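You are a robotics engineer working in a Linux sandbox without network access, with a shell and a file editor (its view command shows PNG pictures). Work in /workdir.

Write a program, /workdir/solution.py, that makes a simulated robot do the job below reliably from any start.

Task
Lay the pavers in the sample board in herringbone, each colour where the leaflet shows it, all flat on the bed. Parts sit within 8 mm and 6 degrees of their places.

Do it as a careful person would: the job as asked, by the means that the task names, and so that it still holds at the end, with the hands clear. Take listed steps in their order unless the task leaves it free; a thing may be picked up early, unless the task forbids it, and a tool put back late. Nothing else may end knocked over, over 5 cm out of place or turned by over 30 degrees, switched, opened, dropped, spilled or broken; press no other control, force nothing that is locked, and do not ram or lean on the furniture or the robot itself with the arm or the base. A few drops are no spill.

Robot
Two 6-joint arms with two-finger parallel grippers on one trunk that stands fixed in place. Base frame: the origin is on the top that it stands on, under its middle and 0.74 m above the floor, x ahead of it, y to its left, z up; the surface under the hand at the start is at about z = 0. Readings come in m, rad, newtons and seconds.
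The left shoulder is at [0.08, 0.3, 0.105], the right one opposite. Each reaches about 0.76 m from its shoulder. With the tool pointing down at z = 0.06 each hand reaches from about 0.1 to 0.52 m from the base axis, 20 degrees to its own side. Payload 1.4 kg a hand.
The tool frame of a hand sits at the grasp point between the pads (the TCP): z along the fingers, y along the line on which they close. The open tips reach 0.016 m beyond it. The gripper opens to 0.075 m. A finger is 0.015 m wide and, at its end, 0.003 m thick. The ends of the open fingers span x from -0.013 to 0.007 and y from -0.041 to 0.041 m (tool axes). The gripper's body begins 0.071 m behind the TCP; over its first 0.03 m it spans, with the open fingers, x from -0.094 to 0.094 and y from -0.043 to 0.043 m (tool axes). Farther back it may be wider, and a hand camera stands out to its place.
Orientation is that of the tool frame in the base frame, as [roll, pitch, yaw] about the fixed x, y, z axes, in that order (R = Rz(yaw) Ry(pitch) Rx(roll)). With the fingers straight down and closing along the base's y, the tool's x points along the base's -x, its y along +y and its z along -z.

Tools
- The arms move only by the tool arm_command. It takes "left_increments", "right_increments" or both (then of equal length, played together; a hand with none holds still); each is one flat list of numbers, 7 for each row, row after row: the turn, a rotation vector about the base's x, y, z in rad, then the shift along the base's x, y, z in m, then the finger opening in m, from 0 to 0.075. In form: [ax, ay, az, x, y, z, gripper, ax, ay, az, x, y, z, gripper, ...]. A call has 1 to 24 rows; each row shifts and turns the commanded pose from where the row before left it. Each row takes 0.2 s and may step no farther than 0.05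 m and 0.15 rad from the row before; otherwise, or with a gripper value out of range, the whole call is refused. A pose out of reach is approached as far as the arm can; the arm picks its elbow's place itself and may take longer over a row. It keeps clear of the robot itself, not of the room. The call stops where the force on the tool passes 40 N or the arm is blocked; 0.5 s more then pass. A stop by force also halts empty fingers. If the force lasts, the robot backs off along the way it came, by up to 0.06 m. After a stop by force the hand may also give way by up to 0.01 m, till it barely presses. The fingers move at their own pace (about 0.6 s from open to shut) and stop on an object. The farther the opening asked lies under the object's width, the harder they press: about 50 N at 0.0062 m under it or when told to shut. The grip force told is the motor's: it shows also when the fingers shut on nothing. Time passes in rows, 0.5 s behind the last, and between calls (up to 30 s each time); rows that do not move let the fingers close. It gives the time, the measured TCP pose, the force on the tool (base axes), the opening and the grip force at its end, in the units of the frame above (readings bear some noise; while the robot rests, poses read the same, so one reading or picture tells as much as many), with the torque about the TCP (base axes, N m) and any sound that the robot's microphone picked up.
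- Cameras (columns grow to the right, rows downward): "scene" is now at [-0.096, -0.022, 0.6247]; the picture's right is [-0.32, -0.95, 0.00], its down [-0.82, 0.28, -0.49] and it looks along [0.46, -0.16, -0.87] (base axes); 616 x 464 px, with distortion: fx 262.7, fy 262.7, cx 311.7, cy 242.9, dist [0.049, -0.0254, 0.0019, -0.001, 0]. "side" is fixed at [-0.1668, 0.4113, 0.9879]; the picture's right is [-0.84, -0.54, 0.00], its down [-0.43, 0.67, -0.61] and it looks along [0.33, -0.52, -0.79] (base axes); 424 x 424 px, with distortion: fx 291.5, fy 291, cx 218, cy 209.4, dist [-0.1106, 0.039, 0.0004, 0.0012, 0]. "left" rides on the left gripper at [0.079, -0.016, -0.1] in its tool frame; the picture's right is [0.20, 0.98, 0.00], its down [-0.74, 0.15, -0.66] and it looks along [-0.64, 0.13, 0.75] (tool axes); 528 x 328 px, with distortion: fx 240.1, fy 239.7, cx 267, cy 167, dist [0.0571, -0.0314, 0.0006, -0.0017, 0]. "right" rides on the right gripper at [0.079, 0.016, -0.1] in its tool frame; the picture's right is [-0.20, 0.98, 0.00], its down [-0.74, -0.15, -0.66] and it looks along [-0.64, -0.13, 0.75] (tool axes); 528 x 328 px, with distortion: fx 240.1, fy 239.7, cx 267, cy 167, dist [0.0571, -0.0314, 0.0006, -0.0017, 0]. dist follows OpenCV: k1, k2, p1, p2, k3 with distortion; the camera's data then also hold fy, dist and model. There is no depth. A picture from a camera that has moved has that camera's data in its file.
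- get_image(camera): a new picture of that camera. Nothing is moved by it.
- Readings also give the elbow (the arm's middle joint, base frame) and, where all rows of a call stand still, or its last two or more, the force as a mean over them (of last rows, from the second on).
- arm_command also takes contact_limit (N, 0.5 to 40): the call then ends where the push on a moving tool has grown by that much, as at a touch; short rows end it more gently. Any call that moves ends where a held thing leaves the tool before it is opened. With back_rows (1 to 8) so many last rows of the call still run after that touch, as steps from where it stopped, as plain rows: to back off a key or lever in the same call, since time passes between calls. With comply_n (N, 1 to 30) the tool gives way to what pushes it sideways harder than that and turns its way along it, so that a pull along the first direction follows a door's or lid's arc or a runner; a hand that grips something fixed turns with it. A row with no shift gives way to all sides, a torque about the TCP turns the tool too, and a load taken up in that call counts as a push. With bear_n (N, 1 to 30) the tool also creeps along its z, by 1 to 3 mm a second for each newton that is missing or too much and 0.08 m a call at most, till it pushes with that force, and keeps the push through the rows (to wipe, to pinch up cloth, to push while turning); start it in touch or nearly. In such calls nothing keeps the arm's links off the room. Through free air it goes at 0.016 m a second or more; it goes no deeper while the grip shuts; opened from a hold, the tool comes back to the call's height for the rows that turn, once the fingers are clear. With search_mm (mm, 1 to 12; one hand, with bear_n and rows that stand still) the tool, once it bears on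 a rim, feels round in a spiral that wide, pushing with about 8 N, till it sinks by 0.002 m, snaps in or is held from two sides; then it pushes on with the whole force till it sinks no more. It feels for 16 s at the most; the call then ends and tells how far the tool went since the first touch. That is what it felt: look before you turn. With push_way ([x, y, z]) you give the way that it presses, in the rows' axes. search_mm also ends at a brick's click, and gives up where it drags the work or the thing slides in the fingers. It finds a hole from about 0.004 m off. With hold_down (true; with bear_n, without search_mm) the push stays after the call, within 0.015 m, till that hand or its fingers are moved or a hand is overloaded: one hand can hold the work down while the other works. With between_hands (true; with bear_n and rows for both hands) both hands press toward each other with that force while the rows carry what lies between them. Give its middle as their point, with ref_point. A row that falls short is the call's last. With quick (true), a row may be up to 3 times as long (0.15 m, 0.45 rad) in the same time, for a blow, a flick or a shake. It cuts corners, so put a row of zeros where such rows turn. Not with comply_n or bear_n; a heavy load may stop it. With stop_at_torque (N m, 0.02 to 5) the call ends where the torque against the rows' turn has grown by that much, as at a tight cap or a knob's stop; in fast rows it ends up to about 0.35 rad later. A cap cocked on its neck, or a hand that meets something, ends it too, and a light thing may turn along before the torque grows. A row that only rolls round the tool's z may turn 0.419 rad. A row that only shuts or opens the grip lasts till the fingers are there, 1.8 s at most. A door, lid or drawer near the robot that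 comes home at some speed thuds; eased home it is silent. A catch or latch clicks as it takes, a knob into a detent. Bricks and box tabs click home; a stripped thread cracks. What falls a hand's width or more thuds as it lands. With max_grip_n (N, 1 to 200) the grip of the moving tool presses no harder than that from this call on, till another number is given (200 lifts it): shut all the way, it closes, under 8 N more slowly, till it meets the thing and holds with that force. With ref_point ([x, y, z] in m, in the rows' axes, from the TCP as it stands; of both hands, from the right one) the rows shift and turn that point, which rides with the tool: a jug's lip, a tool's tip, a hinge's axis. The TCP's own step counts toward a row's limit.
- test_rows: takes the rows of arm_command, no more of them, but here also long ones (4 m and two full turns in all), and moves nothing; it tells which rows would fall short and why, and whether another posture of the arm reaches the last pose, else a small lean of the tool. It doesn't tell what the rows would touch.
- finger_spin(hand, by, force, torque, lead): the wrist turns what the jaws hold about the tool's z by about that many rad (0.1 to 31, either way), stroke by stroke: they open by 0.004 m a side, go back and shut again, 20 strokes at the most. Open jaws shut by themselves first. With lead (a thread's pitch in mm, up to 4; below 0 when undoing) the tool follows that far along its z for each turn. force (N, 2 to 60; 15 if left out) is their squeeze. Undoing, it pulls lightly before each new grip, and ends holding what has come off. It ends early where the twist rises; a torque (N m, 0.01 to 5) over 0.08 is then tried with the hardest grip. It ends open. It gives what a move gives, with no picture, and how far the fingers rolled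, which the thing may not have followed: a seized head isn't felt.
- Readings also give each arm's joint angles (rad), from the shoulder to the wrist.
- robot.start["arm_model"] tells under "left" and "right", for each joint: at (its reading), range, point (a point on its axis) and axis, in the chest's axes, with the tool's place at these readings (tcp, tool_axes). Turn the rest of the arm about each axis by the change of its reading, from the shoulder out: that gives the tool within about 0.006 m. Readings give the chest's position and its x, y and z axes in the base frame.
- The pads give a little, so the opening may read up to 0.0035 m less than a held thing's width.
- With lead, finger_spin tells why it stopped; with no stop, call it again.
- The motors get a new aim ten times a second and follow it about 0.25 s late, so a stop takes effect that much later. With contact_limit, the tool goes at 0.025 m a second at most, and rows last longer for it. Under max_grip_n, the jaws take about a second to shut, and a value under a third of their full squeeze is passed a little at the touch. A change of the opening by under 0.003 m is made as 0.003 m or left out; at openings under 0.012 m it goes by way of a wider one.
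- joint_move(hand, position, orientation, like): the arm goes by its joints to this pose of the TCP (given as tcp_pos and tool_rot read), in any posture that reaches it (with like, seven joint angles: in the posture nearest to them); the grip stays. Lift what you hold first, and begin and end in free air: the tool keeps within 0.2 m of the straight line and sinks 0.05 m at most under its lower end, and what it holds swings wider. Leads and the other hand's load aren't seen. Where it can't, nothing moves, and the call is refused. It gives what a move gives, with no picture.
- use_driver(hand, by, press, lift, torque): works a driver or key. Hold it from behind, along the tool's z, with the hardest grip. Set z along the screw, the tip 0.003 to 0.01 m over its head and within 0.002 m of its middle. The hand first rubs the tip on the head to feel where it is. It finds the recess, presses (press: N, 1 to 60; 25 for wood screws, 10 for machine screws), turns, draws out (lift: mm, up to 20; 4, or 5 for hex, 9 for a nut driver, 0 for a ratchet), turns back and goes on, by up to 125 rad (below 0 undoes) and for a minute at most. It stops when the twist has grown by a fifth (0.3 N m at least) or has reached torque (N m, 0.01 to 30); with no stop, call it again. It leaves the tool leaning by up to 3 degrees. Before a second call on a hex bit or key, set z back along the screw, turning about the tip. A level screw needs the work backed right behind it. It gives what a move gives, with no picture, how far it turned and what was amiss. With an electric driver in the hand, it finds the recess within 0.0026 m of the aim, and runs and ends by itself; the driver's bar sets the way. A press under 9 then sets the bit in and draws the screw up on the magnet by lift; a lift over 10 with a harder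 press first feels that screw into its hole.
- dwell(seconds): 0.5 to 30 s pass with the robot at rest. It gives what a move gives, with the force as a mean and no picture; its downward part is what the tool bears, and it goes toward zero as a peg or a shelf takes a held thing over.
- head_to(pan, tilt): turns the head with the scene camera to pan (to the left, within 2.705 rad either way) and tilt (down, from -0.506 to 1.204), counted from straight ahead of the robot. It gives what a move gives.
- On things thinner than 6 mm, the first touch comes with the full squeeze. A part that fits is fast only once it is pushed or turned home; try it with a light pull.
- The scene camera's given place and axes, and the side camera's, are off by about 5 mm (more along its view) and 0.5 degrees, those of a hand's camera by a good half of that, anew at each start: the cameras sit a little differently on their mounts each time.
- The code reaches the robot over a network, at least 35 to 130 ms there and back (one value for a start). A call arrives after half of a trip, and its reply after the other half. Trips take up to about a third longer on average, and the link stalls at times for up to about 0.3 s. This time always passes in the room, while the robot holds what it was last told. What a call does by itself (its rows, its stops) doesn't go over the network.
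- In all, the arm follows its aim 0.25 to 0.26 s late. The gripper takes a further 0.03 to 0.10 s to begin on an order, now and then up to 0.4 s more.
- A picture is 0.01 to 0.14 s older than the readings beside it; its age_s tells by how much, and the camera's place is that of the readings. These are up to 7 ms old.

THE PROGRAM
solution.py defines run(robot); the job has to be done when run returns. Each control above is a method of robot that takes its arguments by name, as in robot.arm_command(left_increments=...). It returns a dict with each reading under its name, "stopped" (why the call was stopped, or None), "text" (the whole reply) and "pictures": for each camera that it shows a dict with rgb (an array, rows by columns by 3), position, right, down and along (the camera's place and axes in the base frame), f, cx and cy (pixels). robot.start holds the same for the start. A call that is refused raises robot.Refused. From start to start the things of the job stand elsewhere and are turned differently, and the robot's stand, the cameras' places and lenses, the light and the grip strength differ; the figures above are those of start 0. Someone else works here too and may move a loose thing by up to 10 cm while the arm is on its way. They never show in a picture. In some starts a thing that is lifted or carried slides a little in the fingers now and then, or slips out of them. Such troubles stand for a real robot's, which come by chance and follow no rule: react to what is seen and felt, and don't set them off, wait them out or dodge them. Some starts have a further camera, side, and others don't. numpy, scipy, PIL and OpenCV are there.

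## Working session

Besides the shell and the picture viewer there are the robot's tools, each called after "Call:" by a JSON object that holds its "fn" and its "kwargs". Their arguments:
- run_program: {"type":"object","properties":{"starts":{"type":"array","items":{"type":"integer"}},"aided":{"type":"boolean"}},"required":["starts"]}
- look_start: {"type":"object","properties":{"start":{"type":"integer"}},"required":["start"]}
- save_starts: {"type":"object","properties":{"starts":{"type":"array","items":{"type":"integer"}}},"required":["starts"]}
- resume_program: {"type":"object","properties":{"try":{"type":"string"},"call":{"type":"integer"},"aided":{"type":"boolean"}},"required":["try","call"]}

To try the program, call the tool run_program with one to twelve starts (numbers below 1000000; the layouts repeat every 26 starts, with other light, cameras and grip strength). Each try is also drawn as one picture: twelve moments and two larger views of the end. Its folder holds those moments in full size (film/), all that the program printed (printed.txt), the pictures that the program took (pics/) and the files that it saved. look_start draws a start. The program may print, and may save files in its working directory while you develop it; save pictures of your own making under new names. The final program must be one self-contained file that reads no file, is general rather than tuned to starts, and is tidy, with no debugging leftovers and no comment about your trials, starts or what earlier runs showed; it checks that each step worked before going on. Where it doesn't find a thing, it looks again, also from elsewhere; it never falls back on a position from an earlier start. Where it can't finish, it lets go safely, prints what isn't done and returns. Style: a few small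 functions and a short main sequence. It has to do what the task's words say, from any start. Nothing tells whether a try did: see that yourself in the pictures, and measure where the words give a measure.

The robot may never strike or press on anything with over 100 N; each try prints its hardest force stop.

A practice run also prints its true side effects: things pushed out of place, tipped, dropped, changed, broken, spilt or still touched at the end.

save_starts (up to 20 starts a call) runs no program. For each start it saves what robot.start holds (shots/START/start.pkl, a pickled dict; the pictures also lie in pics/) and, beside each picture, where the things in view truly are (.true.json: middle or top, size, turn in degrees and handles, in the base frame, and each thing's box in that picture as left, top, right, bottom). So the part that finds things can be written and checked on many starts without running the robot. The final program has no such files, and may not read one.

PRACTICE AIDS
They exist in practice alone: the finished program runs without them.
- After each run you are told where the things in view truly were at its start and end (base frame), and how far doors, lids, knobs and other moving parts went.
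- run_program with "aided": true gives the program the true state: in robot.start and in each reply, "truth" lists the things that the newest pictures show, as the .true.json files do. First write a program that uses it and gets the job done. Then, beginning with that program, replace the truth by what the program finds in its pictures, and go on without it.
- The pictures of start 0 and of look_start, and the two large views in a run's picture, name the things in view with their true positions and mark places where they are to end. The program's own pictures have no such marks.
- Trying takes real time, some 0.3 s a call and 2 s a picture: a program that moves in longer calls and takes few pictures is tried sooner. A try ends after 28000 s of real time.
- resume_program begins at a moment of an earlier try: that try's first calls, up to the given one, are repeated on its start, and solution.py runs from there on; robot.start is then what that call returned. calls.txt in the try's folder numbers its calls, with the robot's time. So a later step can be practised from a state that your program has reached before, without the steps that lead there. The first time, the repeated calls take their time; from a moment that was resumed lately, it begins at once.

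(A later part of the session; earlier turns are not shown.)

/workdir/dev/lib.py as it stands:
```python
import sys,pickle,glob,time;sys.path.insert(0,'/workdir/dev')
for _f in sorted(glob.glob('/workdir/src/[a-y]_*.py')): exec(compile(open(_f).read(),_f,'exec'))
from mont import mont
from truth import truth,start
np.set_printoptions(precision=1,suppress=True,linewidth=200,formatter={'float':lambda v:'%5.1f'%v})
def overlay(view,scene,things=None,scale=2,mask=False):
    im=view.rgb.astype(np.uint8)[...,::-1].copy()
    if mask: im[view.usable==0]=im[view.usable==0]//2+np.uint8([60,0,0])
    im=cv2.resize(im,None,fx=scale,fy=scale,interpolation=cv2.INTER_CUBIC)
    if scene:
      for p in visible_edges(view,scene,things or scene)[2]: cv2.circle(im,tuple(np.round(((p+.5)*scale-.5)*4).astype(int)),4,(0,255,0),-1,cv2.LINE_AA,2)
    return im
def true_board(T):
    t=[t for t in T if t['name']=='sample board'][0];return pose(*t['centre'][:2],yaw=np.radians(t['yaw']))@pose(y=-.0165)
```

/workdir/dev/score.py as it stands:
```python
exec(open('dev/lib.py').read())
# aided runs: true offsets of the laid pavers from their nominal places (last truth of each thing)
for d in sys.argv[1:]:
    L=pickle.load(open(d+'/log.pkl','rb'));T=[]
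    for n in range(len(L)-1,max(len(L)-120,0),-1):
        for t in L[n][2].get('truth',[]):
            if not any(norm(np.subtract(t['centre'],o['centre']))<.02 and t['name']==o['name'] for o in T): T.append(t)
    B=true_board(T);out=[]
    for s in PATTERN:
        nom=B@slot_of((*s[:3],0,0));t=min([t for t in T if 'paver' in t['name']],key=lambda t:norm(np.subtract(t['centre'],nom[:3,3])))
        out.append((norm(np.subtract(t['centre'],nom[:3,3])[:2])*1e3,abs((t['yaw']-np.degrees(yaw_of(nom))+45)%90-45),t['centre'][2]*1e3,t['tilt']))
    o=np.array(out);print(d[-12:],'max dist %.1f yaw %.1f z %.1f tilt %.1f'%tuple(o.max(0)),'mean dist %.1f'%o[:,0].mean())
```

```bash
cd /workdir && ls && ls runs && cp -r src dev/src_026 && cat dev/mk.sh && wc -l src/* && python dev/score.py runs/026_*
```

```text
__pycache__
dev
pics
runs
shots
solution.py
src
start0
003_start19
004_start19
005_start19
006_start11
006_start23
006_start9
007_start19
008_start19
009_start19
010_start19
011_start19
012_start19
013_start0
013_start13
013_start19
013_start24
013_start5
013_start7
014_start0
014_start13
014_start5
015_start0
015_start13
015_start19
015_start24
015_start5
015_start7
016_start15
016_start19
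016_start3
017_start3
018_start0
018_start10
018_start13
018_start19
018_start23
018_start24
018_start5
018_start7
019_start19
020_start19
021_start0
021_start1
021_start11
021_start12
021_start17
021_start19
021_start2
021_start20
021_start21
021_start25
021_start5
021_start6
022_start10
022_start13
022_start14
022_start15
022_start16
022_start17
022_start18
022_start22
022_start3
022_start4
022_start8
022_start9
023_start14
023_start15
023_start16
023_start22
023_start24
023_start3
023_start4
023_start7
024_start0
024_start1
024_start11
024_start12
024_start2
024_start20
024_start5
024_start6
025_start0
026_start1
026_start16
026_start17
026_start23
026_start3
026_start6
026_start7
026_start9
#!/bin/bash
cd /workdir; cat src/[a-y]_*.py > solution.py; [ "$1" = clean ] || cat src/z_debug.py >> solution.py; python -m py_compile solution.py && wc -l solution.py
   86 src/a_base.py
  293 src/b_vision.py
  299 src/c_arm.py
  178 src/d_world.py
  196 src/e_plan.py
  367 src/f_steps.py
  102 src/z_debug.py
 1521 total
s/026_start1 max dist 6.5 yaw 1.0 z 25.0 tilt 180.0 mean dist 2.8
/026_start16 max dist 4.3 yaw 2.0 z 25.0 tilt 0.0 mean dist 2.6
/026_start17 max dist 4.7 yaw 1.0 z 25.0 tilt 0.0 mean dist 2.4
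/026_start23 max dist 3.8 yaw 1.0 z 25.0 tilt 0.0 mean dist 1.6
s/026_start3 max dist 4.1 yaw 1.0 z 25.0 tilt 0.0 mean dist 1.9
s/026_start6 max dist 5.9 yaw 3.0 z 25.0 tilt 0.0 mean dist 2.9
s/026_start7 max dist 3.8 yaw 2.0 z 25.0 tilt 0.0 mean dist 2.2
s/026_start9 max dist 5.2 yaw 2.0 z 25.0 tilt 0.0 mean dist 2.3
```

```bash
cd /workdir && cat src/a_base.py src/b_vision.py
```

```text
"""Lay the pavers in the sample board in herringbone, in the order of the leaflet.

The head camera finds the board and the pavers. Each paver is gripped by its top edge and steered
by the hand camera, which fits box models to the edges in its pictures. Units: m and rad.
"""
from contextlib import suppress
from itertools import product

import cv2
import numpy as np
from numpy.linalg import inv, norm
from scipy import ndimage
from scipy.linalg import block_diag
from scipy.spatial import ConvexHull
from scipy.spatial.transform import Rotation

# ---------------------------------------------------------------- the job

WIDTH, THICK, CHAMFER, PITCH = 0.05, 0.025, 0.003, 0.052
LENGTH = {"red": 0.102, "dark": 0.102, "buff": 0.05}
INNER, RIM, RIM_TOP, BED = np.array([0.156, 0.104]), 0.013, 0.026, 0.012
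LAID_TOP = BED + THICK

# The leaflet's steps, seen with the board's label on top: colour, column and row of the middle.
# Dark pavers stand upright in that view. The last two numbers move a paver by so many mm to the
# right and up, closer to those before it, which leaves room for the ones that go in between.
PATTERN = [
    ("buff", 0, 0, -0.5, 0.3), ("dark", 0, 1.5, -0.5, 1.3), ("dark", 1, 0.5, -1.7, 0.3),
    ("buff", 2, 0, -2.9, 0.3), ("red", 3.5, 0, -3.5, 0.3), ("red", 2.5, 1, -2.9, 1.3),
    ("dark", 5, 0.5, 0.5, 0.3), ("red", 1.5, 2, -1.7, 2.0), ("red", 0.5, 3, -0.5, 0.7),
    ("dark", 4, 1.5, 1.0, 1.3), ("dark", 3, 2.5, 0.7, 0.7), ("buff", 2, 3, 0.0, 0.7),
    ("buff", 5, 2, 0.3, 1.3), ("red", 4.5, 3, 0.0, 0.7),
]


class GiveUp(Exception):
    """The job cannot go on."""


class Slipped(Exception):
    """The held paver has left the fingers."""


# ---------------------------------------------------------------- poses (4 x 4 matrices)

def twist(step):
    """The pose of a shift and a rotation vector, six numbers."""
    place = np.eye(4)
    place[:3, 3] = step[:3]
    place[:3, :3] = cv2.Rodrigues(np.array(step[3:], float))[0]
    return place


def untwist(place):
    return np.r_[place[:3, 3], Rotation.from_matrix(place[:3, :3]).as_rotvec()]


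def pose(x=0.0, y=0.0, z=0.0, roll=0.0, pitch=0.0, yaw=0.0):
    cr, cp, cy, sr, sp, sy = *np.cos([roll, pitch, yaw]), *np.sin([roll, pitch, yaw])
    return np.array([[cy * cp, cy * sp * sr - sy * cr, cy * sp * cr + sy * sr, x],
                     [sy * cp, sy * sp * sr + cy * cr, sy * sp * cr - cy * sr, y],
                     [-sp, cp * sr, cp * cr, z], [0, 0, 0, 1]])


def apply(place, points):
    return np.asarray(points) @ place[:3, :3].T + place[:3, 3]


def yaw_of(place):
    return np.arctan2(place[1, 0], place[0, 0])


def flat(place, height):
    """The pose of a paver that lies level at this height, over the same spot."""
    return pose(*place[:2, 3], height + THICK / 2, yaw=yaw_of(place))


def planar(shift, turn):
    """The doubt (the root of a covariance) about the pose of a thing that lies flat."""
    return np.diag([shift, shift, 0, 0, 0, turn])


def spatial(shift, turn):
    return np.diag(np.repeat([shift, turn], 3))


# ---------------------------------------------------------------- things and pictures

# Lightness and two hues (see tones), each less that of the table.
TONES = {"table": (0, 0, 0), "sand": (0.02, 0.41, 0.79), "wood": (-0.04, 0.66, 1.27),
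         "green": (-0.2, -0.49, 0.45), "red": (-0.13, 1.19, 1.12), "dark": (-0.13, 0.24, 0.31),
         "buff": (0.06, 0.51, 1.09), "white": (0.28, 0.24, 0.35)}
CORNERS = np.array([[x, y, z] for x in (-1, 1) for y in (-1, 1) for z in (-1, 1)], float)
EDGES = [(i, j) for i in range(8) for j in range(i) if i ^ j in (1, 2, 4)]
SIDE_SHADE, JOINT_SHADE = 0.16, np.array([-0.24, 0.07, 0.09])


def tones(rgb):
    """Colours as lightness and two hues; light and colour cast only add a constant to them."""
    return np.log(rgb + 8) @ np.float32([[0.133, 1.5, 0.75], [0.133, -1.5, 0.75], [0.133, 0, -1.5]])


def sample(image, pixels):
    flat = pixels.reshape(-1, pixels.shape[-2], 2).astype(np.float32)
    found = cv2.remap(image, flat, None, cv2.INTER_LINEAR)
    return found.reshape(pixels.shape[:-1] + image.shape[2:])


class Thing:
    """A rigid thing made of boxes, each with its middle, half size, colour and side shade."""

    def __init__(self, kind, place, half, boxes):
        self.kind, self.place, self.half, self.boxes = kind, place, np.array(half), boxes
        points, ways = [], []
        for middle, size, _, _ in boxes:
            for a, b in (middle + CORNERS * size)[EDGES,]:
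                count = max(int(norm(b - a) / 0.003), 1)
                points += list(a + np.outer(np.arange(count) + 0.5, b - a) / count)
                ways += [(b - a) / count] * count
        self.points, self.ways = np.array(points), np.array(ways)
        self.doubt = planar(0, 0)

    def corners(self):
        return apply(self.place, CORNERS * self.half)


def new_paver(kind, place):
    half = np.array([LENGTH[kind], WIDTH, THICK]) / 2
    body = ([0, 0, -CHAMFER / 2], half - [0, 0, CHAMFER / 2], kind, SIDE_SHADE)
    crown = ([0, 0, half[2] - CHAMFER / 2], [*half[:2] - CHAMFER, CHAMFER / 2], kind, 0)
    return Thing(kind, place, half, [body, crown])


def new_board(place):
    """The board, with its origin on the table under its middle and y toward its label."""
    (a, b), z = INNER, RIM_TOP / 2
    boxes = [([0, s * (b + RIM / 2), z], [a + RIM, RIM / 2, z], "wood", SIDE_SHADE) for s in (1, -1)]
    boxes += [([s * (a + RIM / 2), 0, z], [RIM / 2, b, z], "wood", SIDE_SHADE) for s in (1, -1)]
    boxes += [([0, 0, BED / 2], [a, b, BED / 2], "sand", 0),
              ([0, b + RIM + 0.0163, 0.0113], [0.11, 0.0163, 0.0113], "green", 0)]
    return Thing("board", place, [a + RIM, b + RIM, RIM_TOP], boxes)


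def gap(things, points, axes=2):
    """The least distance from each point to the things, from above or in space; below 0 inside one."""
    return np.min([(abs(apply(inv(thing.place), points) - middle) - size)[..., :axes].max(-1)
                   for thing in things for middle, size, _, _ in thing.boxes], 0)


def ground(things, points):
    """The height of what lies under each point."""
    return np.max([(thing.place[2, 3] + middle[2] + size[2])
                   * (abs(apply(inv(thing.place), points) - middle) < size)[:, :2].all(1)
                   for thing in things for middle, size, _, _ in thing.boxes], 0)


class View:
    """A picture freed of distortion. Its camera sits at mount on a holder that is at place."""

    def __init__(self, picture):
        self.focal = np.array([picture["f"], picture.get("fy", picture["f"])])
        self.centre = np.array([picture["cx"], picture["cy"]])
        lens = np.vstack([np.c_[np.diag(self.focal), self.centre], [0, 0, 1]])
        size = picture["rgb"].shape[1::-1]
        dist = np.array(picture.get("dist", np.zeros(5)), float)
        source, _ = cv2.initUndistortRectifyMap(lens, dist, None, lens, size, cv2.CV_32FC2)
        self.rgb = cv2.remap(np.float32(picture["rgb"]), source, None, cv2.INTER_CUBIC).clip(0, 255)
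        self.usable = np.uint8(((source > 1) & (source < np.subtract(size, 2))).all(2))
        axes = Rotation.from_matrix(np.c_[picture["right"], picture["down"], picture["along"]])
        self.place, self.mount = twist([*picture["position"], *axes.as_rotvec()]), np.eye(4)

    def camera(self):
        return self.place @ self.mount

    def project(self, points):
        local = apply(inv(self.camera()), points)
        return local[..., :2] / np.maximum(local[..., 2:], 0.003) * self.focal + self.centre

    def paint(self, image, points, value):
        """Fill the outline of a convex body in an image of this view's size."""
        cv2.fillConvexPoly(image, cv2.convexHull(np.int32(self.project(points).round())), value)

    def render(self, scene, pixels):
        """The depth and the tones that the scene would show at these pixels."""
        camera = self.camera()
        rays = np.c_[(pixels - self.centre) / self.focal, np.ones(len(pixels))] @ camera[:3, :3].T
        depth = camera[2, 3] / np.maximum(-rays[:, 2], 1e-3)
        tone, faces = np.zeros_like(rays), np.zeros_like(rays)
        for thing in scene:
            slow, eye = 1 / (rays @ thing.place[:3, :3] + 1e-12), apply(inv(thing.place), camera[:3, 3])
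            for middle, size, colour, shade in thing.boxes:
                mid, span = (middle - eye) * slow, size * abs(slow)
                enter = (mid - span).max(1)
                hit = (enter > 0) & (enter < depth) & (enter < (mid + span).min(1))
                face = (np.eye(3)[(mid - span)[hit].argmax(1)] * -np.sign(slow[hit])) @ thing.place[:3, :3].T
                depth[hit], faces[hit] = enter[hit], face * (shade > 0)
                upward = face[:, 2] if shade else thing.place[2, 2]
                tone[hit] = TONES[colour] - np.outer(1 - abs(upward), [SIDE_SHADE, 0, 0])
        in_joint = faces.any(1) & (gap(scene, camera[:3, 3] + rays * depth[:, None] + 0.007 * faces, 3) < 0)
        tone[in_joint] = 0.7 * tone[in_joint] + JOINT_SHADE
        return depth, tone


# ---------------------------------------------------------------- fitting models to edges

def visible_edges(view, scene, things):
    """Points on the things' visible edges: place, owner, pixel, normal, step in tone and trust.
    Shadows shift creases, so these are trusted less than outlines."""
    points = np.vstack([apply(t.place, t.points) for t in things])
    ways = np.vstack([t.ways @ t.place[:3, :3].T for t in things])
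    owner = np.repeat(range(len(things)), [len(t.points) for t in things])
    pixels, depth = view.project(points), apply(inv(view.camera()), points)[:, 2]
    along = view.project(points + ways) - pixels
    length = norm(along, axis=1) + 1e-9
    inside = sample(cv2.erode(view.usable, np.ones((7, 7)), borderValue=0), pixels) > 0
    keep = inside & (depth > 0.03) & (np.diff(np.cumsum(length) // 5, prepend=0) > 0)
    normals = along[:, ::-1] * [1, -1] / length[:, None]
    points, owner, pixels, depth, normals = (a[keep] for a in (points, owner, pixels, depth, normals))
    seen, tone = view.render(scene, np.vstack([pixels, pixels + normals, pixels - normals]))
    beyond, steps = seen.reshape(3, -1) - depth, np.subtract(*np.split(tone, 3)[1:])
    sharp = np.array([t.kind != "board" for t in things])[owner]  # the rim's shading is too soft
    keep = (beyond[0] > -0.0007) & (norm(steps[:, 1:], axis=1) + sharp * abs(steps[:, 0]) > 0.06)
    trust = np.where(beyond.max(0) > 0.025 * depth, 1, 0.3)
    return [a[keep] for a in (points, owner, pixels, normals, steps, trust)]


def edge_scores(view, pixels, normals, steps, reach):
    """Along each normal: how like the expected step the picture is, and where its edges peak."""
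    offsets = np.arange(-reach - 2, reach + 2.1, 0.5)
    lines = pixels[:, None] + offsets[:, None] * normals[:, None]
    along = normals[:, None, ::-1] * [-1, 1]
    rgb = np.mean([sample(view.rgb, lines + k * along) for k in (-2, -1, 0, 1, 2)], 0)
    usable, tone = sample(view.usable, lines), tones(rgb)
    found, size = tone[:, 8:] - tone[:, :-8], norm(steps, axis=1)[:, None]
    agree = np.maximum(np.einsum("ntc,nc->nt", found, steps) / size, 0)
    score = np.minimum(agree / (0.6 * size), 1) * (agree / (norm(found, axis=2) + 1e-6)) ** 2
    slope = norm(rgb[:, 5:-1] - rgb[:, 1:-5], axis=2)
    a, b, c = slope[:, :-2], slope[:, 1:-1], slope[:, 2:]
    peak = (b >= a) & (b > c)
    where = offsets[4:-4] + 0.25 * peak * (a - c) / np.minimum(a - 2 * b + c, -1e-6)
    return score * usable[:, 8:] * usable[:, :-8] * peak, where


def coarse_step(effect, score, reach):
    """Search at random for the step, in units of the doubt, that brings most points onto edges."""
    basis, gain, ways = np.linalg.svd(effect, full_matrices=False)
    basis, ways, gain = (basis * gain)[:, :6], ways[:6], gain[:6] / np.sqrt(len(effect)) + 1e-9
    random = np.random.default_rng(0)
    trials = random.normal(size=(4000, 6)) * 1.3
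    for blur in np.geomspace(reach / 6, 1, 6):
        spread = ndimage.maximum_filter1d(score, int(4 * blur) | 1, mode="constant")
        spread = np.pad(ndimage.gaussian_filter1d(spread, blur), ((0, 0), (1, 1)))
        index = (2 * (trials @ basis.T + reach) + 1.5).astype(int).clip(0, spread.shape[1] - 1)
        value = spread[np.arange(len(spread)), index].mean(1) - 0.003 * (trials ** 2).sum(1)
        best = trials[np.argsort(-value)[:60]]
        trials = np.vstack([best, best.repeat(25, 0)
                            + random.normal(size=(1500, 6)) * np.minimum(0.5, 0.5 * blur / gain)])
    return best[0] @ ways


def fine_step(effect, score, where, trust, done):
    """Robust least squares on the edges nearby. Gives the step, its covariance and each point's support."""
    step = np.zeros_like(done)
    for width in np.geomspace(2, 0.7, 6):
        weight = score * np.exp(-0.5 * ((where - (effect @ step)[:, None]) / width) ** 2)
        weight /= weight.sum(1, keepdims=True) + 0.08
        support, scaled = weight.sum(1), effect.T * trust / (1.5 * width) ** 2
        covariance = inv(scaled * support @ effect + np.eye(len(done)))
        step = covariance @ (scaled @ (weight * where).sum(1) - done)
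    return step, covariance, support


def align(view, scene, doubt, reaches=(40, 12, 4, 4)):
    """Move the things in doubt, and the view if it is there too, till their edges meet the picture's,
    and narrow their doubts. Gives for each thing the share of its edges that the picture bears out."""
    things = [mover for mover in doubt if mover is not view]
    first, spread = [mover.place for mover in doubt], block_diag(*doubt.values())
    done = np.zeros(len(spread))
    for reach in reaches:
        points, owner, pixels, normals, steps, trust = visible_edges(view, scene, things)
        if len(points) < 10:
            return dict.fromkeys(things, 0)
        pull = np.stack([((view.project(points + 1e-4 * axis) - pixels) * normals).sum(1) / 1e-4
                         for axis in np.eye(3)], 1)
        effect = []
        for mover in doubt:
            local = pull @ mover.place[:3, :3]
            sign = -1 if mover is view else (owner == things.index(mover))[:, None]
            effect.append(sign * np.c_[local, np.cross(apply(inv(mover.place), points), local)])
        effect = np.hstack(effect) @ spread
        score, where = edge_scores(view, pixels, normals, steps, reach)
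        if reach > 5:
            step = coarse_step(effect, score, reach)
        else:
            step, covariance, support = fine_step(effect, score, where, trust, done)
        done += step
        for mover, place, change in zip(doubt, first, (spread @ done).reshape(-1, 6)):
            mover.place = place @ twist(change)
    for k, mover in enumerate(doubt):
        doubt[mover] = doubt[mover] @ np.linalg.cholesky(covariance[6 * k:6 * k + 6, 6 * k:6 * k + 6])
    return {t: support[owner == k].sum() / max((owner == k).sum(), 10) for k, t in enumerate(things)}


# ---------------------------------------------------------------- finding things on the table

CELL = 0.004
GRID = np.stack(np.meshgrid(np.arange(-0.2, 0.85, CELL), np.arange(-0.95, 0.95, CELL), [0],
                            indexing="ij"), -1)[:, :, 0]


def colour_masks(view):
    """A mask for each colour, judged against the table, which is the bluest large area."""
    tone = tones(cv2.GaussianBlur(view.rgb, (0, 0), 0.7))
    usable = tone[view.usable > 0]
    table = np.median(usable[usable[:, 2] < np.quantile(usable[:, 2], 0.25)], 0)
    misfit = [norm((tone - table - known) * [0.75, 1, 1], axis=2) for known in TONES.values()]
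    nearest = np.argmin(misfit, 0)
    return {name: np.float32(nearest == k) * view.usable for k, name in enumerate(TONES)}


def from_above(view, mask, height):
    return sample(mask, view.project(GRID + [0, 0, height]))


def band(half, yaw, inner, outer):
    """A filter that averages over what lies between two margins around a turned rectangle."""
    count = int((norm(half[:2]) + 0.03) / CELL)
    grid = np.moveaxis(np.mgrid[-count:count + 1, -count:count + 1], 0, -1) * CELL
    beyond = (abs(grid @ pose(yaw=yaw)[:2, :2]) - half[:2]).max(2)
    inside = np.float32((beyond > inner) & (beyond <= outer))
    return inside / inside.sum()


def matches(half, layers, least):
    """Poses (x, y, yaw) of a rectangle where the weighted bands of the layers sum up best."""
    yaws = np.arange(0, np.pi, np.pi / 24)
    scores = np.array([sum(cv2.filter2D(layer, -1, sum(w * band(half, yaw, a, b) for a, b, w in bands))
                           for layer, bands in layers) for yaw in yaws])
    best, found = scores.max(0), []
    while best.max() > least and len(found) < 8:
        cell = np.unravel_index(best.argmax(), best.shape)
        found.append(pose(*GRID[cell], yaw=yaws[scores[:, cell[0], cell[1]].argmax()]))
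        best[norm(GRID - GRID[cell], axis=2) < 1.6 * half[1]] = 0
    return found


def find_board(view, masks):
    """The board in this view, and how well it fits."""
    tan = from_above(view, masks["wood"] + masks["buff"] + masks["sand"], RIM_TOP)
    filled = tan + from_above(view, masks["red"] + masks["dark"], RIM_TOP)
    layers = [(tan, [(-RIM, 0, 0.7), (0.015, 0.03, -0.7)]), (filled, [(-1, 0, 0.3)])]
    for place in matches(INNER + RIM, layers, 0.55)[:1]:
        label = np.mgrid[-0.11:0.11:0.004, 0.12:0.16:0.004, 0.016:0.017].reshape(3, -1).T
        turns = [place, place @ pose(yaw=np.pi)]
        green = [sample(masks["green"], view.project(apply(turn, label))).mean() for turn in turns]
        board = new_board(turns[np.argmax(green)])
        fit = align(view, [board], {board: planar(0.01, 0.05) + spatial(0.002, 0.005)}, (12, 4, 4))[board]
        if np.ptp(green) > 0.03:
            board.place = pose(*board.place[:2, 3], yaw=yaw_of(board.place))
            return board, fit
    return None, 0


def find_pavers(view, masks, known, doubt):
    """The pavers that lie flat on the table beside the known things, each with how well it fits."""
    table = np.maximum(*(from_above(view, masks["table"], z) for z in (0, THICK)))
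    found = []
    for kind in LENGTH:
        mask = masks[kind] + (masks["wood"] + masks["sand"] if kind == "buff" else 0)
        foot = np.minimum(*(from_above(view, mask, z) for z in (0.002, THICK - CHAMFER)))
        layers = [(foot, [(-1, -0.002, 0.8), (0.004, 0.012, -0.6)]), (table, [(0.004, 0.016, 0.2)])]
        for place in matches(np.array([LENGTH[kind], WIDTH]) / 2, layers, 0.55):
            paver = new_paver(kind, flat(place, 0))
            beside = view.project(apply(paver.place, CORNERS * (paver.half + [-0.02, 0.014, 0])))
            if gap(known, place[:3, 3]) > 0.01 and sample(view.usable, beside).all():
                found.append(paver)
    return {paver: align(view, known + found, {paver: doubt}, (4, 4))[paver] for paver in found}
```

```bash
cd /workdir && cat src/c_arm.py src/d_world.py
```

```text
# ---------------------------------------------------------------- the arms

UPPER_ARM, FOREARM, FOREARM_BEND, NECK, SHOULDER = 0.264, 0.2522, 0.2402, 0.074, (0.02, 0.105)
DOWN = pose(pitch=np.pi)
WRIST_TO_TOOL = DOWN @ pose(0.044, 0, 0.1663)
LOWEST = np.array([-2.4, -1.0, 0.36, -1.52, -1.5, -2.04])
HIGHEST = np.array([2.4, 2.0, 2.95, 1.52, 1.5, 2.04])
FRICTION = np.array([6, 14, 12, 10, 10, 10]) * 1e-3  # about how far each joint trails its command
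TOLERANCE = np.array([18, 18, 6, 0.6, 0.6, 1.5]) * 1e-3  # of the turn and shift in a short move
# The errors of the readings: offsets of the joints, a shift of the foot, and a rest in the tool
# frame that wanders as the arm moves.
BIAS_DOUBT = np.repeat([0.035, 0.012, 0.003, 0.012], [6, 3, 3, 3])
# Postures; the first joint is counted outward.
PARKED, DRAWN_IN = np.array([0, -0.75, 1.6, 0.3, 0, 0]), np.array([0, 0.24, 1.54, 1.36, 0, 0])
STRETCHED = np.array([0, 0.3, 0.65, 0.8, 0, 0])
INWARD = 0.85  # turned farther than this, an arm may come close to the neck
OPEN, HOVER, BLOCKED_FORCE = 0.075, 0.05, 18

# A finger in the tool frame, y counted from its pad: its tip, the corners of that tip, the tip's
# outline as the hand camera sees it, and the finger's hull. BAR is the gripper's body.
TIP = np.array([-2, 0, 15.5]) * 1e-3
TIP_CORNERS = np.array([(7, 0, 16.5), (-3, 0, 17), (-13, 0, 14)]) * 1e-3
TIP_OUTLINE = np.array([(8.3, 5.3, -14), (8.2, 1.8, 12.2), (8.2, -0.6, 12.2), (-3.5, -0.8, 14.5),
                        (-14, -0.8, 0)]) * 1e-3
FINGER = np.array([(9, 3, 14), (9, -2, 14), (-4, -2, 16), (-45, -2, -50), (9, 26, -52), (9, 26, -90),
                   (9, 0, -90)]) * 1e-3
BAR = np.array([(x, y, z) for x, z in ((5, -58), (30, -100)) for y in (-60, 60)]) * 1e-3


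def tool_at(joints):
    """The tool's pose in the frame of the arm's foot."""
    yaw, shoulder, elbow, wrist, side, roll = joints
    fore, tilt = shoulder + elbow - FOREARM_BEND, shoulder + elbow + wrist - np.pi
    links, angles = np.array([UPPER_ARM, FOREARM, -NECK]), np.array([shoulder, fore, tilt])
    out, up = SHOULDER[0] + links @ np.sin(angles), SHOULDER[1] + links @ np.cos(angles)
    return pose(yaw=yaw) @ pose(out, 0, up, side, tilt) @ pose(yaw=roll) @ WRIST_TO_TOOL


def arm_points(joints):
    """Shoulder, elbow and wrist in the frame of the arm's foot, also for arrays of postures."""
    yaw, shoulder, elbow = joints[..., :1], joints[..., 1:2], joints[..., 2:3]
    links, angles = [0, UPPER_ARM, FOREARM], shoulder + (elbow - FOREARM_BEND) * [0, 0, 1]
    out, up = SHOULDER[0] + (links * np.sin(angles)).cumsum(-1), SHOULDER[1] + (links * np.cos(angles)).cumsum(-1)
    return np.stack([out * np.cos(yaw), out * np.sin(yaw), up], -1)


def joints_at(tool):
    """The inverse of tool_at, also for arrays of poses. Out of reach, the arm points toward the pose."""
    x, y, z = np.moveaxis((tool @ inv(WRIST_TO_TOOL))[..., :3, :], (-2, -1), (0, 1))
    yaw = np.arctan2(y[3], x[3])
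    x, y = x * np.cos(yaw) + y * np.sin(yaw), y * np.cos(yaw) - x * np.sin(yaw)
    tilt = np.arctan2(x[2], z[2])
    out, up = x[3] + NECK * np.sin(tilt) - SHOULDER[0], z[3] + NECK * np.cos(tilt) - SHOULDER[1]
    cosine = (out ** 2 + up ** 2 - UPPER_ARM ** 2 - FOREARM ** 2) / (2 * UPPER_ARM * FOREARM)
    bend = np.arccos(np.clip(cosine, -1, 0.987))
    shoulder = np.arctan2(out, up) - np.arctan2(FOREARM * np.sin(bend), UPPER_ARM + FOREARM * np.cos(bend))
    elbow = bend + FOREARM_BEND
    return np.stack([yaw, shoulder, elbow, tilt + np.pi - shoulder - elbow,
                     -np.arcsin(np.clip(y[2], -1, 1)), np.arctan2(y[0], y[1])], -1)


def row_between(a, b):
    """The turn and shift of an arm_command row that leads from one tool pose to another."""
    return np.r_[untwist(b @ inv(a))[3:], b[:3, 3] - a[:3, 3]]


def both_fingers(points, opening):
    return [(points + [0, opening / 2, 0]) * [1, side, 1] for side in (-1, 1)]


def fingertip_shift(view, opening):
    """How far the fingertips lie from where the view, placed at the origin, has them; or None."""
    grey, shifts = view.rgb.mean(2), np.mgrid[-12:12.1:0.5, -12:12.1:0.5].reshape(2, -1).T
    effects, found = [], []
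    for side, outline in zip((-1, 1), both_fingers(TIP_OUTLINE, opening)):
        corners, pixels, outward = view.project(outline), [], []
        for a, b in zip(corners, corners[1:]):
            count = max(int(norm(b - a) / 1.5), 2)
            pixels += list(a + np.outer(np.arange(count) + 0.5, b - a) / count)
            outward += [(b - a)[::-1] * [-side, side] / norm(b - a)] * count
        pixels = pixels + shifts[:, None]
        contrast = np.tanh((sample(grey, pixels + outward) - sample(grey, pixels - outward)) / 25).mean(1)
        if contrast.max() < 0.35:
            return None
        found += list(np.average(shifts, 0, np.maximum(contrast - 0.9 * contrast.max(), 0)))
        effects += list((view.project(outline[1] + np.eye(3) * 1e-3) - corners[1]).T * 1e3)
    shift = np.linalg.lstsq(effects, found, rcond=None)[0]
    return shift if norm(effects @ shift - found) < 2 else None


class Arm:
    """An arm with its hand camera. It learns from its pictures where its tool truly is."""

    def __init__(self, robot, side):
        self.robot, self.side, self.outward = robot, side, 1 if side == "left" else -1
        self.foot = pose(*np.add(robot.start["arm_model"][side]["point"][0], robot.start["chest position"])[:2])
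        self.read(robot.start)
        self.command, self.grip = self.joints, OPEN
        self.sag, self.roughness, self.heading = np.zeros(6), np.ones(6), np.zeros(6)
        self.bias, self.covariance = np.zeros(len(BIAS_DOUBT)), np.diag(BIAS_DOUBT ** 2)
        self.mount = inv(self.place()) @ View(robot.start["pictures"][side]).place
        self.tip_shifts, self.partner, self.adrift = [], None, False
        self.held, self.hold = None, None  # the paver in the fingers and its pose in the tool frame

    def read(self, reply):
        self.reading = {name: list(reply[f"{self.side}_{key}"]) for name, key in
                        (("position", "tcp_pos"), ("orientation", "tool_rot"), ("like", "joint angles"))}
        tool = pose(*self.reading["position"], *self.reading["orientation"])
        self.joints, self.opening = joints_at(inv(self.foot) @ tool), reply[self.side + "_opening"]
        self.force = norm(reply[self.side + "_contact_force"])

    def restart(self, adrift):
        """The robot now counts its rows from where the arm is: exactly so, or else only about."""
        self.command, self.sag, self.adrift = self.joints, np.zeros(6), adrift

    def place(self, step=0, change=0):
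        """The tool's true pose as far as it is known, after a step of the joints or a change of the bias."""
        bias = self.bias + change
        return pose(*bias[6:9]) @ self.foot @ tool_at(self.joints + step + bias[:6]) @ twist(bias[9:])

    def joints_for(self, place):
        return joints_at(inv(pose(*self.bias[6:9]) @ self.foot) @ place @ inv(twist(self.bias[9:]))) - self.bias[:6]

    def rows(self, commands):
        tools = [tool_at(joints) for joints in [self.command, *commands]]
        return np.array([row_between(a, b) for a, b in zip(tools, tools[1:])])

    def send(self, control, rows):
        return control(**{self.side + "_increments": np.c_[rows, [self.grip] * len(rows)].ravel().tolist()})

    def play(self, commands):
        """Send joint commands as rows, long ones in parts. False if the arm was stopped or fell short."""
        before, rows = self.joints, self.rows(commands)
        parts = np.int32(np.maximum(norm(rows[:, :3], axis=1) / 0.148, norm(rows[:, 3:], axis=1) / 0.048)) + 1
        rows = np.repeat(rows / parts[:, None], parts, 0)
        for first in range(0, len(rows), 24):
            reply = self.send(self.robot.arm_command, rows[first:first + 24])
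            done = not reply["stopped"] and not any("out of reach" in key for key in reply)
            if not done:
                break
        self.read(reply)
        self.forget(0.08 + 1.5 * norm(self.joints - before))
        if reply["stopped"]:  # that resets the commands of both arms
            self.partner.read(reply)
            self.partner.restart(True)
        if done:
            self.command = commands[-1]
            self.note_lag(self.joints - before)
        else:
            self.restart(True)
        if self.held and not self.holding():
            raise Slipped
        return done

    def friction(self):
        """The shoulder's friction grows with its load."""
        return self.roughness * FRICTION * [1, 1 + 1.2 * np.sin(max(self.joints[1], 0)), 1, 1, 1, 1]

    def note_lag(self, step):
        """Learn each joint's sag and friction from how far it trails its command after this step."""
        lag, moved = self.command - self.joints - self.sag, abs(step) > 0.005
        way = np.where(moved, np.sign(step), np.sign(lag) * (abs(lag) > self.friction()))
        turned = (way * self.heading < 0) & (norm(step) < 0.4)
        self.roughness = np.clip(self.roughness * (1 + 0.3 * turned * (way * lag / self.friction() - 1)), 0.6, 1.8)
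        self.sag = np.clip(self.sag + abs(way) * lag - way * self.friction(), -0.08, 0.08)
        self.heading = np.where(moved, way, self.heading)

    def move(self, goal, pace=0.035):
        """Go to these joint angles at so many m a row, leading each joint by its sag and friction."""
        way = np.sign(goal - self.joints) * (abs(goal - self.joints) > 1e-4)
        lead = np.where(way == 0, self.command - self.joints, self.sag + way * self.friction())
        tools = [tool_at(joints) for joints in np.linspace(self.joints, goal, 9)]
        rows = np.array([row_between(a, b) for a, b in zip(tools, tools[1:])])
        count = 8 * max(norm(rows[:, :3], axis=1).max() / 4, norm(rows[:, 3:], axis=1).max()) / pace
        commands = np.linspace(self.joints, goal, int(count) + 2) + lead
        return self.play(np.clip([*commands, commands[-1]], LOWEST, HIGHEST))

    def best_step(self, goal):
        """A step to these joint angles that leaves out joints which would add more scatter than they mend."""
        point, best = self.hold @ pose(z=-THICK / 2) if self.held else pose(*TIP), goal - self.joints
        aim = self.place(best) @ point
        for _ in range(3):
            error, *nearby = [row_between(aim, self.place(best + change) @ point) / TOLERANCE
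                              for change in 1e-4 * np.eye(7, 6, -1)]
            effect, options = (nearby - error).T / 1e-4, []
            wanted = np.r_[effect @ best - error, np.zeros(6)]
            effect = np.vstack([effect, np.diag(0.02 * norm(effect, axis=0))])  # scatter grows with the step
            for used in product((0, 1), repeat=6):
                step = np.linalg.lstsq(effect * used, wanted, rcond=1e-6)[0] * used
                scatter = np.where(step * self.heading < 0, 0.35 * self.friction(), 0.001) * used
                options.append((norm(effect @ step - wanted) ** 2 + norm(effect * scatter) ** 2, step))
            best = min(options, key=lambda option: option[0])[1]
        return best

    def go(self, place, pace=0.01):
        """A short move; False if something is in the way.
        Where the shoulder or the elbow turns back, a small step first takes up their slack."""
        goal = self.joints_for(place)
        if (goal < LOWEST + 0.02).any() or (goal > HIGHEST - 0.02).any():
            return False
        step = self.best_step(goal)
        if (step * self.heading < 0)[1:3].any() and abs(step[1:3]).max() > 0.04:
            if not self.move(self.joints + step * 0.025 / abs(step[1:3]).max(), pace):
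                return False
            step = self.best_step(goal)
        return self.move(self.joints + step, pace) and self.force < BLOCKED_FORCE

    def route(self, goal):
        """Postures on the way to the goal. The arm swings round drawn in, and keeps its shape near the neck."""
        ways = []
        for joints in (self.joints, goal):
            yaw = self.outward * max(self.outward * joints[0], -INWARD)
            raised = [np.r_[yaw, joints[1] - 0.12, joints[2:]]] if abs(yaw - joints[0]) > 0.1 else []
            ways.append([*raised, np.r_[yaw, DRAWN_IN[1:5], joints[5]]])
        return [*ways[0], *ways[1][::-1], goal]

    def travel(self, place):
        """A long move, from above one place to above another."""
        for joints in self.route(self.joints_for(pose(z=HOVER) @ place)):
            if not (self.move(joints) or self.move(joints)):
                return False
            if self.adrift and (joints[1:5] == DRAWN_IN[1:5]).all():
                with suppress(self.robot.Refused):
                    self.robot.joint_move(hand=self.side, **self.reading)
                    self.restart(False)
        return True

    def can_reach(self, place):
        """Ask the robot whether its own body leaves room to travel there, and some more to steer."""
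        stops = [self.joints, *self.route(self.joints_for(pose(z=HOVER) @ place))]
        path = [joints for a, b in zip(stops, stops[1:]) for joints in np.linspace(a, b, 5)[1:]]
        around = [self.joints_for(pose(x, y, -0.003) @ place) for x, y in 0.005 * CORNERS[::2, :2]]
        rows = self.rows(np.clip([*path, *around], LOWEST, HIGHEST))
        return not any("fall short" in key for key in self.send(self.robot.test_rows, rows))

    def park(self, posture):
        """Bring the arm to a posture, by way of drawing it in if it is low."""
        goal = posture * [self.outward, 1, 1, 1, 1, 1]
        if self.place()[2, 3] < 0.2:
            for joints in self.route(goal)[:-2]:
                self.move(joints)
        if abs(self.joints - goal).max() > 0.15:
            self.move(goal)

    def set_grip(self, opening):
        self.grip = opening
        self.play([self.command])
        self.forget(0.3)

    def tip(self):
        """The point between the fingertips, at the height of their lowest corner."""
        corners = apply(self.place(), both_fingers(TIP_CORNERS, self.opening))
        return np.r_[apply(self.place(), TIP)[:2], corners[..., 2].min()]

    def lift(self):
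        """Straight up, till the fingertips hover; a second time, since the sag changes with the load."""
        goal = pose(z=max(HOVER + THICK - self.tip()[2], 0.01)) @ self.place()
        for _ in range(2):
            self.move(np.clip(self.joints_for(goal), LOWEST, HIGHEST), 0.01)

    def holding(self):
        return abs(self.opening - WIDTH) < 0.006

    def picture(self):
        """A view from the hand camera with the fingers masked."""
        view = View(self.robot.get_image(camera=self.side)["pictures"][self.side])
        view.place, view.mount = np.eye(4), self.mount
        if self.opening > 0.07 and len(self.tip_shifts) < 9:
            shift = fingertip_shift(view, self.opening)
            self.tip_shifts += [] if shift is None else [shift]
        if self.tip_shifts:
            view.mount = pose(*-np.median(self.tip_shifts, 0)) @ self.mount
        for part in [*both_fingers(FINGER, self.opening), BAR]:
            view.paint(view.usable, part, 0)
        view.place = self.place()
        return view

    def doubt(self):
        """The doubt about the tool's pose, and the covariance of the bias with that pose."""
        back = inv(self.place())
        effect = np.array([untwist(back @ self.place(0, change)) for change in np.eye(len(self.bias)) * 1e-4]).T / 1e-4
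        return np.linalg.cholesky(effect @ self.covariance @ effect.T), self.covariance @ effect.T

    def learn(self, seen, doubt):
        """A Kalman filter's step: the tool was seen at this pose, and this doubt is left."""
        before, link = self.doubt()
        gain = link @ inv(before @ before.T)
        self.covariance -= gain @ (before @ before.T - doubt @ doubt.T) @ gain.T
        self.bias += gain @ untwist(inv(self.place()) @ seen)
        self.bias[9:] += untwist(inv(self.place()) @ seen)

    def forget(self, share):
        """Let the bias wander by this share of its doubt; its lasting parts do so far less."""
        share = min(share, 1) * np.repeat([0.1, 1], [9, 6])
        keep = np.sqrt(1 - share ** 2)
        self.bias *= keep
        self.covariance = self.covariance * np.outer(keep, keep) + np.diag((share * BIAS_DOUBT) ** 2)


# ---------------------------------------------------------------- what stands where

HEAD_PANS, HEAD_TILT = (0.8, 0, -0.8), 1.05
SURE_FIT = 0.68


class World:
    """The robot, and all that it knows of the table."""

    def __init__(self, robot):
        self.robot = robot
        self.arms = [Arm(robot, side) for side in ("left", "right")]
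        self.arms[0].partner, self.arms[1].partner = self.arms[::-1]
        self.board, self.laid, self.loose = None, [], []
        self.clear = np.zeros(GRID.shape[:2], bool)  # where nothing tall stands
        self.blocked = None  # how deep each cell lies in what is not clear
        self.setbacks = []  # tool poses at which something went wrong

    def scene(self):
        return [self.board, *self.laid, *self.loose]

    def others(self, paver):
        return [thing for thing in self.scene() if thing is not paver]

    def of_kind(self, kind):
        """The loose pavers of a kind; those that lie on something have to go first."""
        pavers = [paver for paver in self.loose if paver.kind == kind]
        return [paver for paver in pavers if paver.place[2, 3] > THICK / 2 + 0.002] or pavers


def head_views(world):
    """Pictures of the whole table, with the arms in two postures so that they hide nothing."""
    for posture in (STRETCHED, PARKED):
        for arm in world.arms:
            arm.park(posture)
        for pan in HEAD_PANS[::1 if posture is PARKED else -1]:
            world.robot.head_to(pan=pan, tilt=HEAD_TILT)
            world.robot.dwell(seconds=0.5)
            yield View(world.robot.get_image(camera="scene")["pictures"]["scene"])


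def hand_views(world):
    """Pictures from close above the table, as each hand sweeps round and back."""
    for arm in world.arms:
        arm.partner.park(PARKED)
        yaws = [yaw for yaw in np.arange(-0.8, 1.7, 0.4)
                if blocked_depth(world, apply(arm.foot @ pose(yaw=arm.outward * yaw), [0.3, 0, 0])) < 0.05]
        arm.grip = OPEN
        for yaw, roll in [*product(yaws, [1.4]), *product(yaws[::-1], [-1.4])]:
            arm.park(DRAWN_IN + [yaw, 0, 0, 0, 0, roll])
            yield arm.picture()


def place_board(world, views):
    """Take the board from the view that shows it best, unless it is still where it was."""
    board, fit = max((find_board(view, masks) for view, masks in views), key=lambda pair: pair[1])
    if fit > SURE_FIT and (not world.board or norm(board.corners() - world.board.corners(), axis=1).max() > 0.025):
        for paver in world.laid:
            paver.place = board.place @ inv(world.board.place) @ paver.place
        world.board = board


def add_loose(world, pavers):
    """Take in those of the pavers that are not known yet."""
    for paver in pavers:
        if gap(world.scene(), paver.place[:3, 3]) > 0.005 or paver.place[2, 3] > THICK / 2 + 0.002:
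            world.loose.append(paver)
    world.clear |= gap(world.scene(), GRID) < 0.012
    world.blocked = np.float32(ndimage.distance_transform_edt(~world.clear) * CELL)


def survey(world):
    """Find the board, the loose pavers and the free part of the table afresh; hidden pavers stay as they were."""
    for _ in range(3):
        views = [(view, colour_masks(view)) for view in head_views(world)]
        place_board(world, views)
        if world.board:
            break
    else:
        raise GiveUp("the board is not to be seen")
    known, fits, hidden = [world.board, *world.laid], {}, world.loose
    for view, masks in views:
        found = {p: fit for p, fit in find_pavers(view, masks, known, planar(0.005, 0.1)).items() if fit > SURE_FIT}
        if found:
            align(view, [*known, *found], {view: spatial(0.005, 0.01), **dict.fromkeys(found, planar(0.05, 0.1))}, (4, 4, 4))
        hidden = [p for p in hidden if sample(masks["table"], view.project(p.place[None, :3, 3])) < 0.5]
        for paver in found:
            view.paint(masks["table"], apply(paver.place, CORNERS * (paver.half + 0.006)), 1)
        world.clear |= from_above(view, masks["table"], 0) > 0.5
        fits.update(found)
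    world.loose = []
    add_loose(world, [*sorted(fits, key=fits.get, reverse=True), *hidden])


def search(world, kind):
    """Look for a paver of this kind from the hands."""
    for view in hand_views(world):
        fits = find_pavers(view, colour_masks(view), world.scene(), planar(0.005, 0.1) + spatial(0.004, 0.03))
        for paver in fits:
            paver.place = flat(paver.place, 0)
        add_loose(world, [paver for paver in fits if fits[paver] > SURE_FIT])
        if world.of_kind(kind):
            return


def blocked_depth(world, points):
    cells = ((points[..., :2] - GRID[0, 0, :2]) / CELL).round().astype(int).clip(0, np.subtract(GRID.shape[:2], 1))
    return world.blocked[cells[..., 0], cells[..., 1]]


def settle(paver, supports, x, y, yaw, *tilt):
    """The pose in which the paver comes to rest on the table and the supports at this spot.
    It lies on its sole, or else keeps the given roll and pitch."""
    if tilt:
        points = apply(pose(x, y, 0, *tilt, yaw), paver.points)
        return pose(x, y, (ground(supports, points) - points[:, 2]).max(), *tilt, yaw)
    sole = np.mgrid[-1:1:21j, -1:1:15j, :1].reshape(3, -1).T * (paver.half - 0.002)
    sole[:, 2] = ground(supports, apply(pose(x, y, yaw=yaw), sole))
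    a, b, c, d = max((face for face in ConvexHull([*sole, (0, 0, -1)]).equations if face[2] > 0),
                     key=lambda face: face[3] / face[2])
    return pose(x, y, -d / c, -np.arcsin(b), np.arctan2(a, c), yaw) @ pose(z=THICK / 2)


def tilt_of(place):
    return np.arccos(min(place[2, 2], 1))


def colour_gain(view, scene, spot):
    """A function that tells how much better the colours around a spot are explained with one more paver."""
    pixels = view.project(GRID[norm(GRID[..., :2] - spot, axis=2) < 0.16] + [0, 0, THICK])
    pixels = pixels[sample(view.usable, pixels) > 0]
    if len(pixels) < 300:
        return lambda paver: 0
    depth, expected = view.render(scene, pixels)
    seen = sample(tones(cv2.GaussianBlur(view.rgb, (0, 0), 1)), pixels)
    seen -= np.median(seen - expected, 0)
    unexplained = np.minimum(norm(seen - expected, axis=1), 0.5)

    def gain(paver):
        near, tone = view.render([paver], pixels)
        return (unexplained - np.minimum(norm(seen - tone, axis=1), 0.5)) @ (near < depth)

    return gain


def best_near(value, spot, scale):
    """Search at random, ever more closely, for the spot of the highest value."""
    random, best = np.random.default_rng(0), [(value(spot), spot)]
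    for spread in (0.035, 0.012, 0.006, 0.003, 0.0015):
        spots = [best[k % len(best)][1] + random.normal(size=len(spot)) * spread * scale for k in range(300)]
        best = sorted(best + [(value(spot), spot) for spot in spots], key=lambda pair: -pair[0])[:15]
    return best[0]


def fallen_poses(world, view, lost, lowest):
    """Where the view may show a lost paver with its middle above lowest, and how well the edges fit there:
    lying with or without loose pavers under it, standing on its side either way round, or wedged."""
    scene, paver = world.scene(), new_paver(lost.kind, lost.place)
    gain = colour_gain(view, scene, lost.place[:2, 3])

    def value(spot):
        paver.place = settle(paver, supports, *spot)
        possible = paver.place[2, 3] > lowest and blocked_depth(world, paver.corners()).max() < 0.02
        return gain(paver) if possible else -np.inf

    for supports, tilt, scale, handicap in (([world.board, *world.laid], [], [1, 1, 18], 0),
                                            (scene, [], [1, 1, 18], 0),
                                            (scene, [np.pi / 2, 0], [1, 1, 36, 0, 4], 0.05),
                                            (scene, [0, 0], [1, 1, 18, 14, 14], 0.1)):
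        best, spot = best_near(value, np.r_[lost.place[:2, 3], yaw_of(lost.place), tilt], scale)
        place = settle(paver, supports, *spot)
        if any(tilt):
            places, doubt = [place, place @ pose(pitch=np.pi)], np.diag([0.003, 0.001, 0.003, 0.02, 0.06, 0.04])
        else:
            places, doubt = [place], planar(0.002, 0.04) + spatial(0.003, 0.3) * tilt_of(place)
        pavers = [new_paver(lost.kind, place) for place in places if best > 5]
        fits = {p: align(view, scene + [p], {p: doubt}, (4, 4))[p] - handicap for p in pavers}
        yield from ((fits[p], p.place) for p in sorted(fits, key=fits.get, reverse=True))
```

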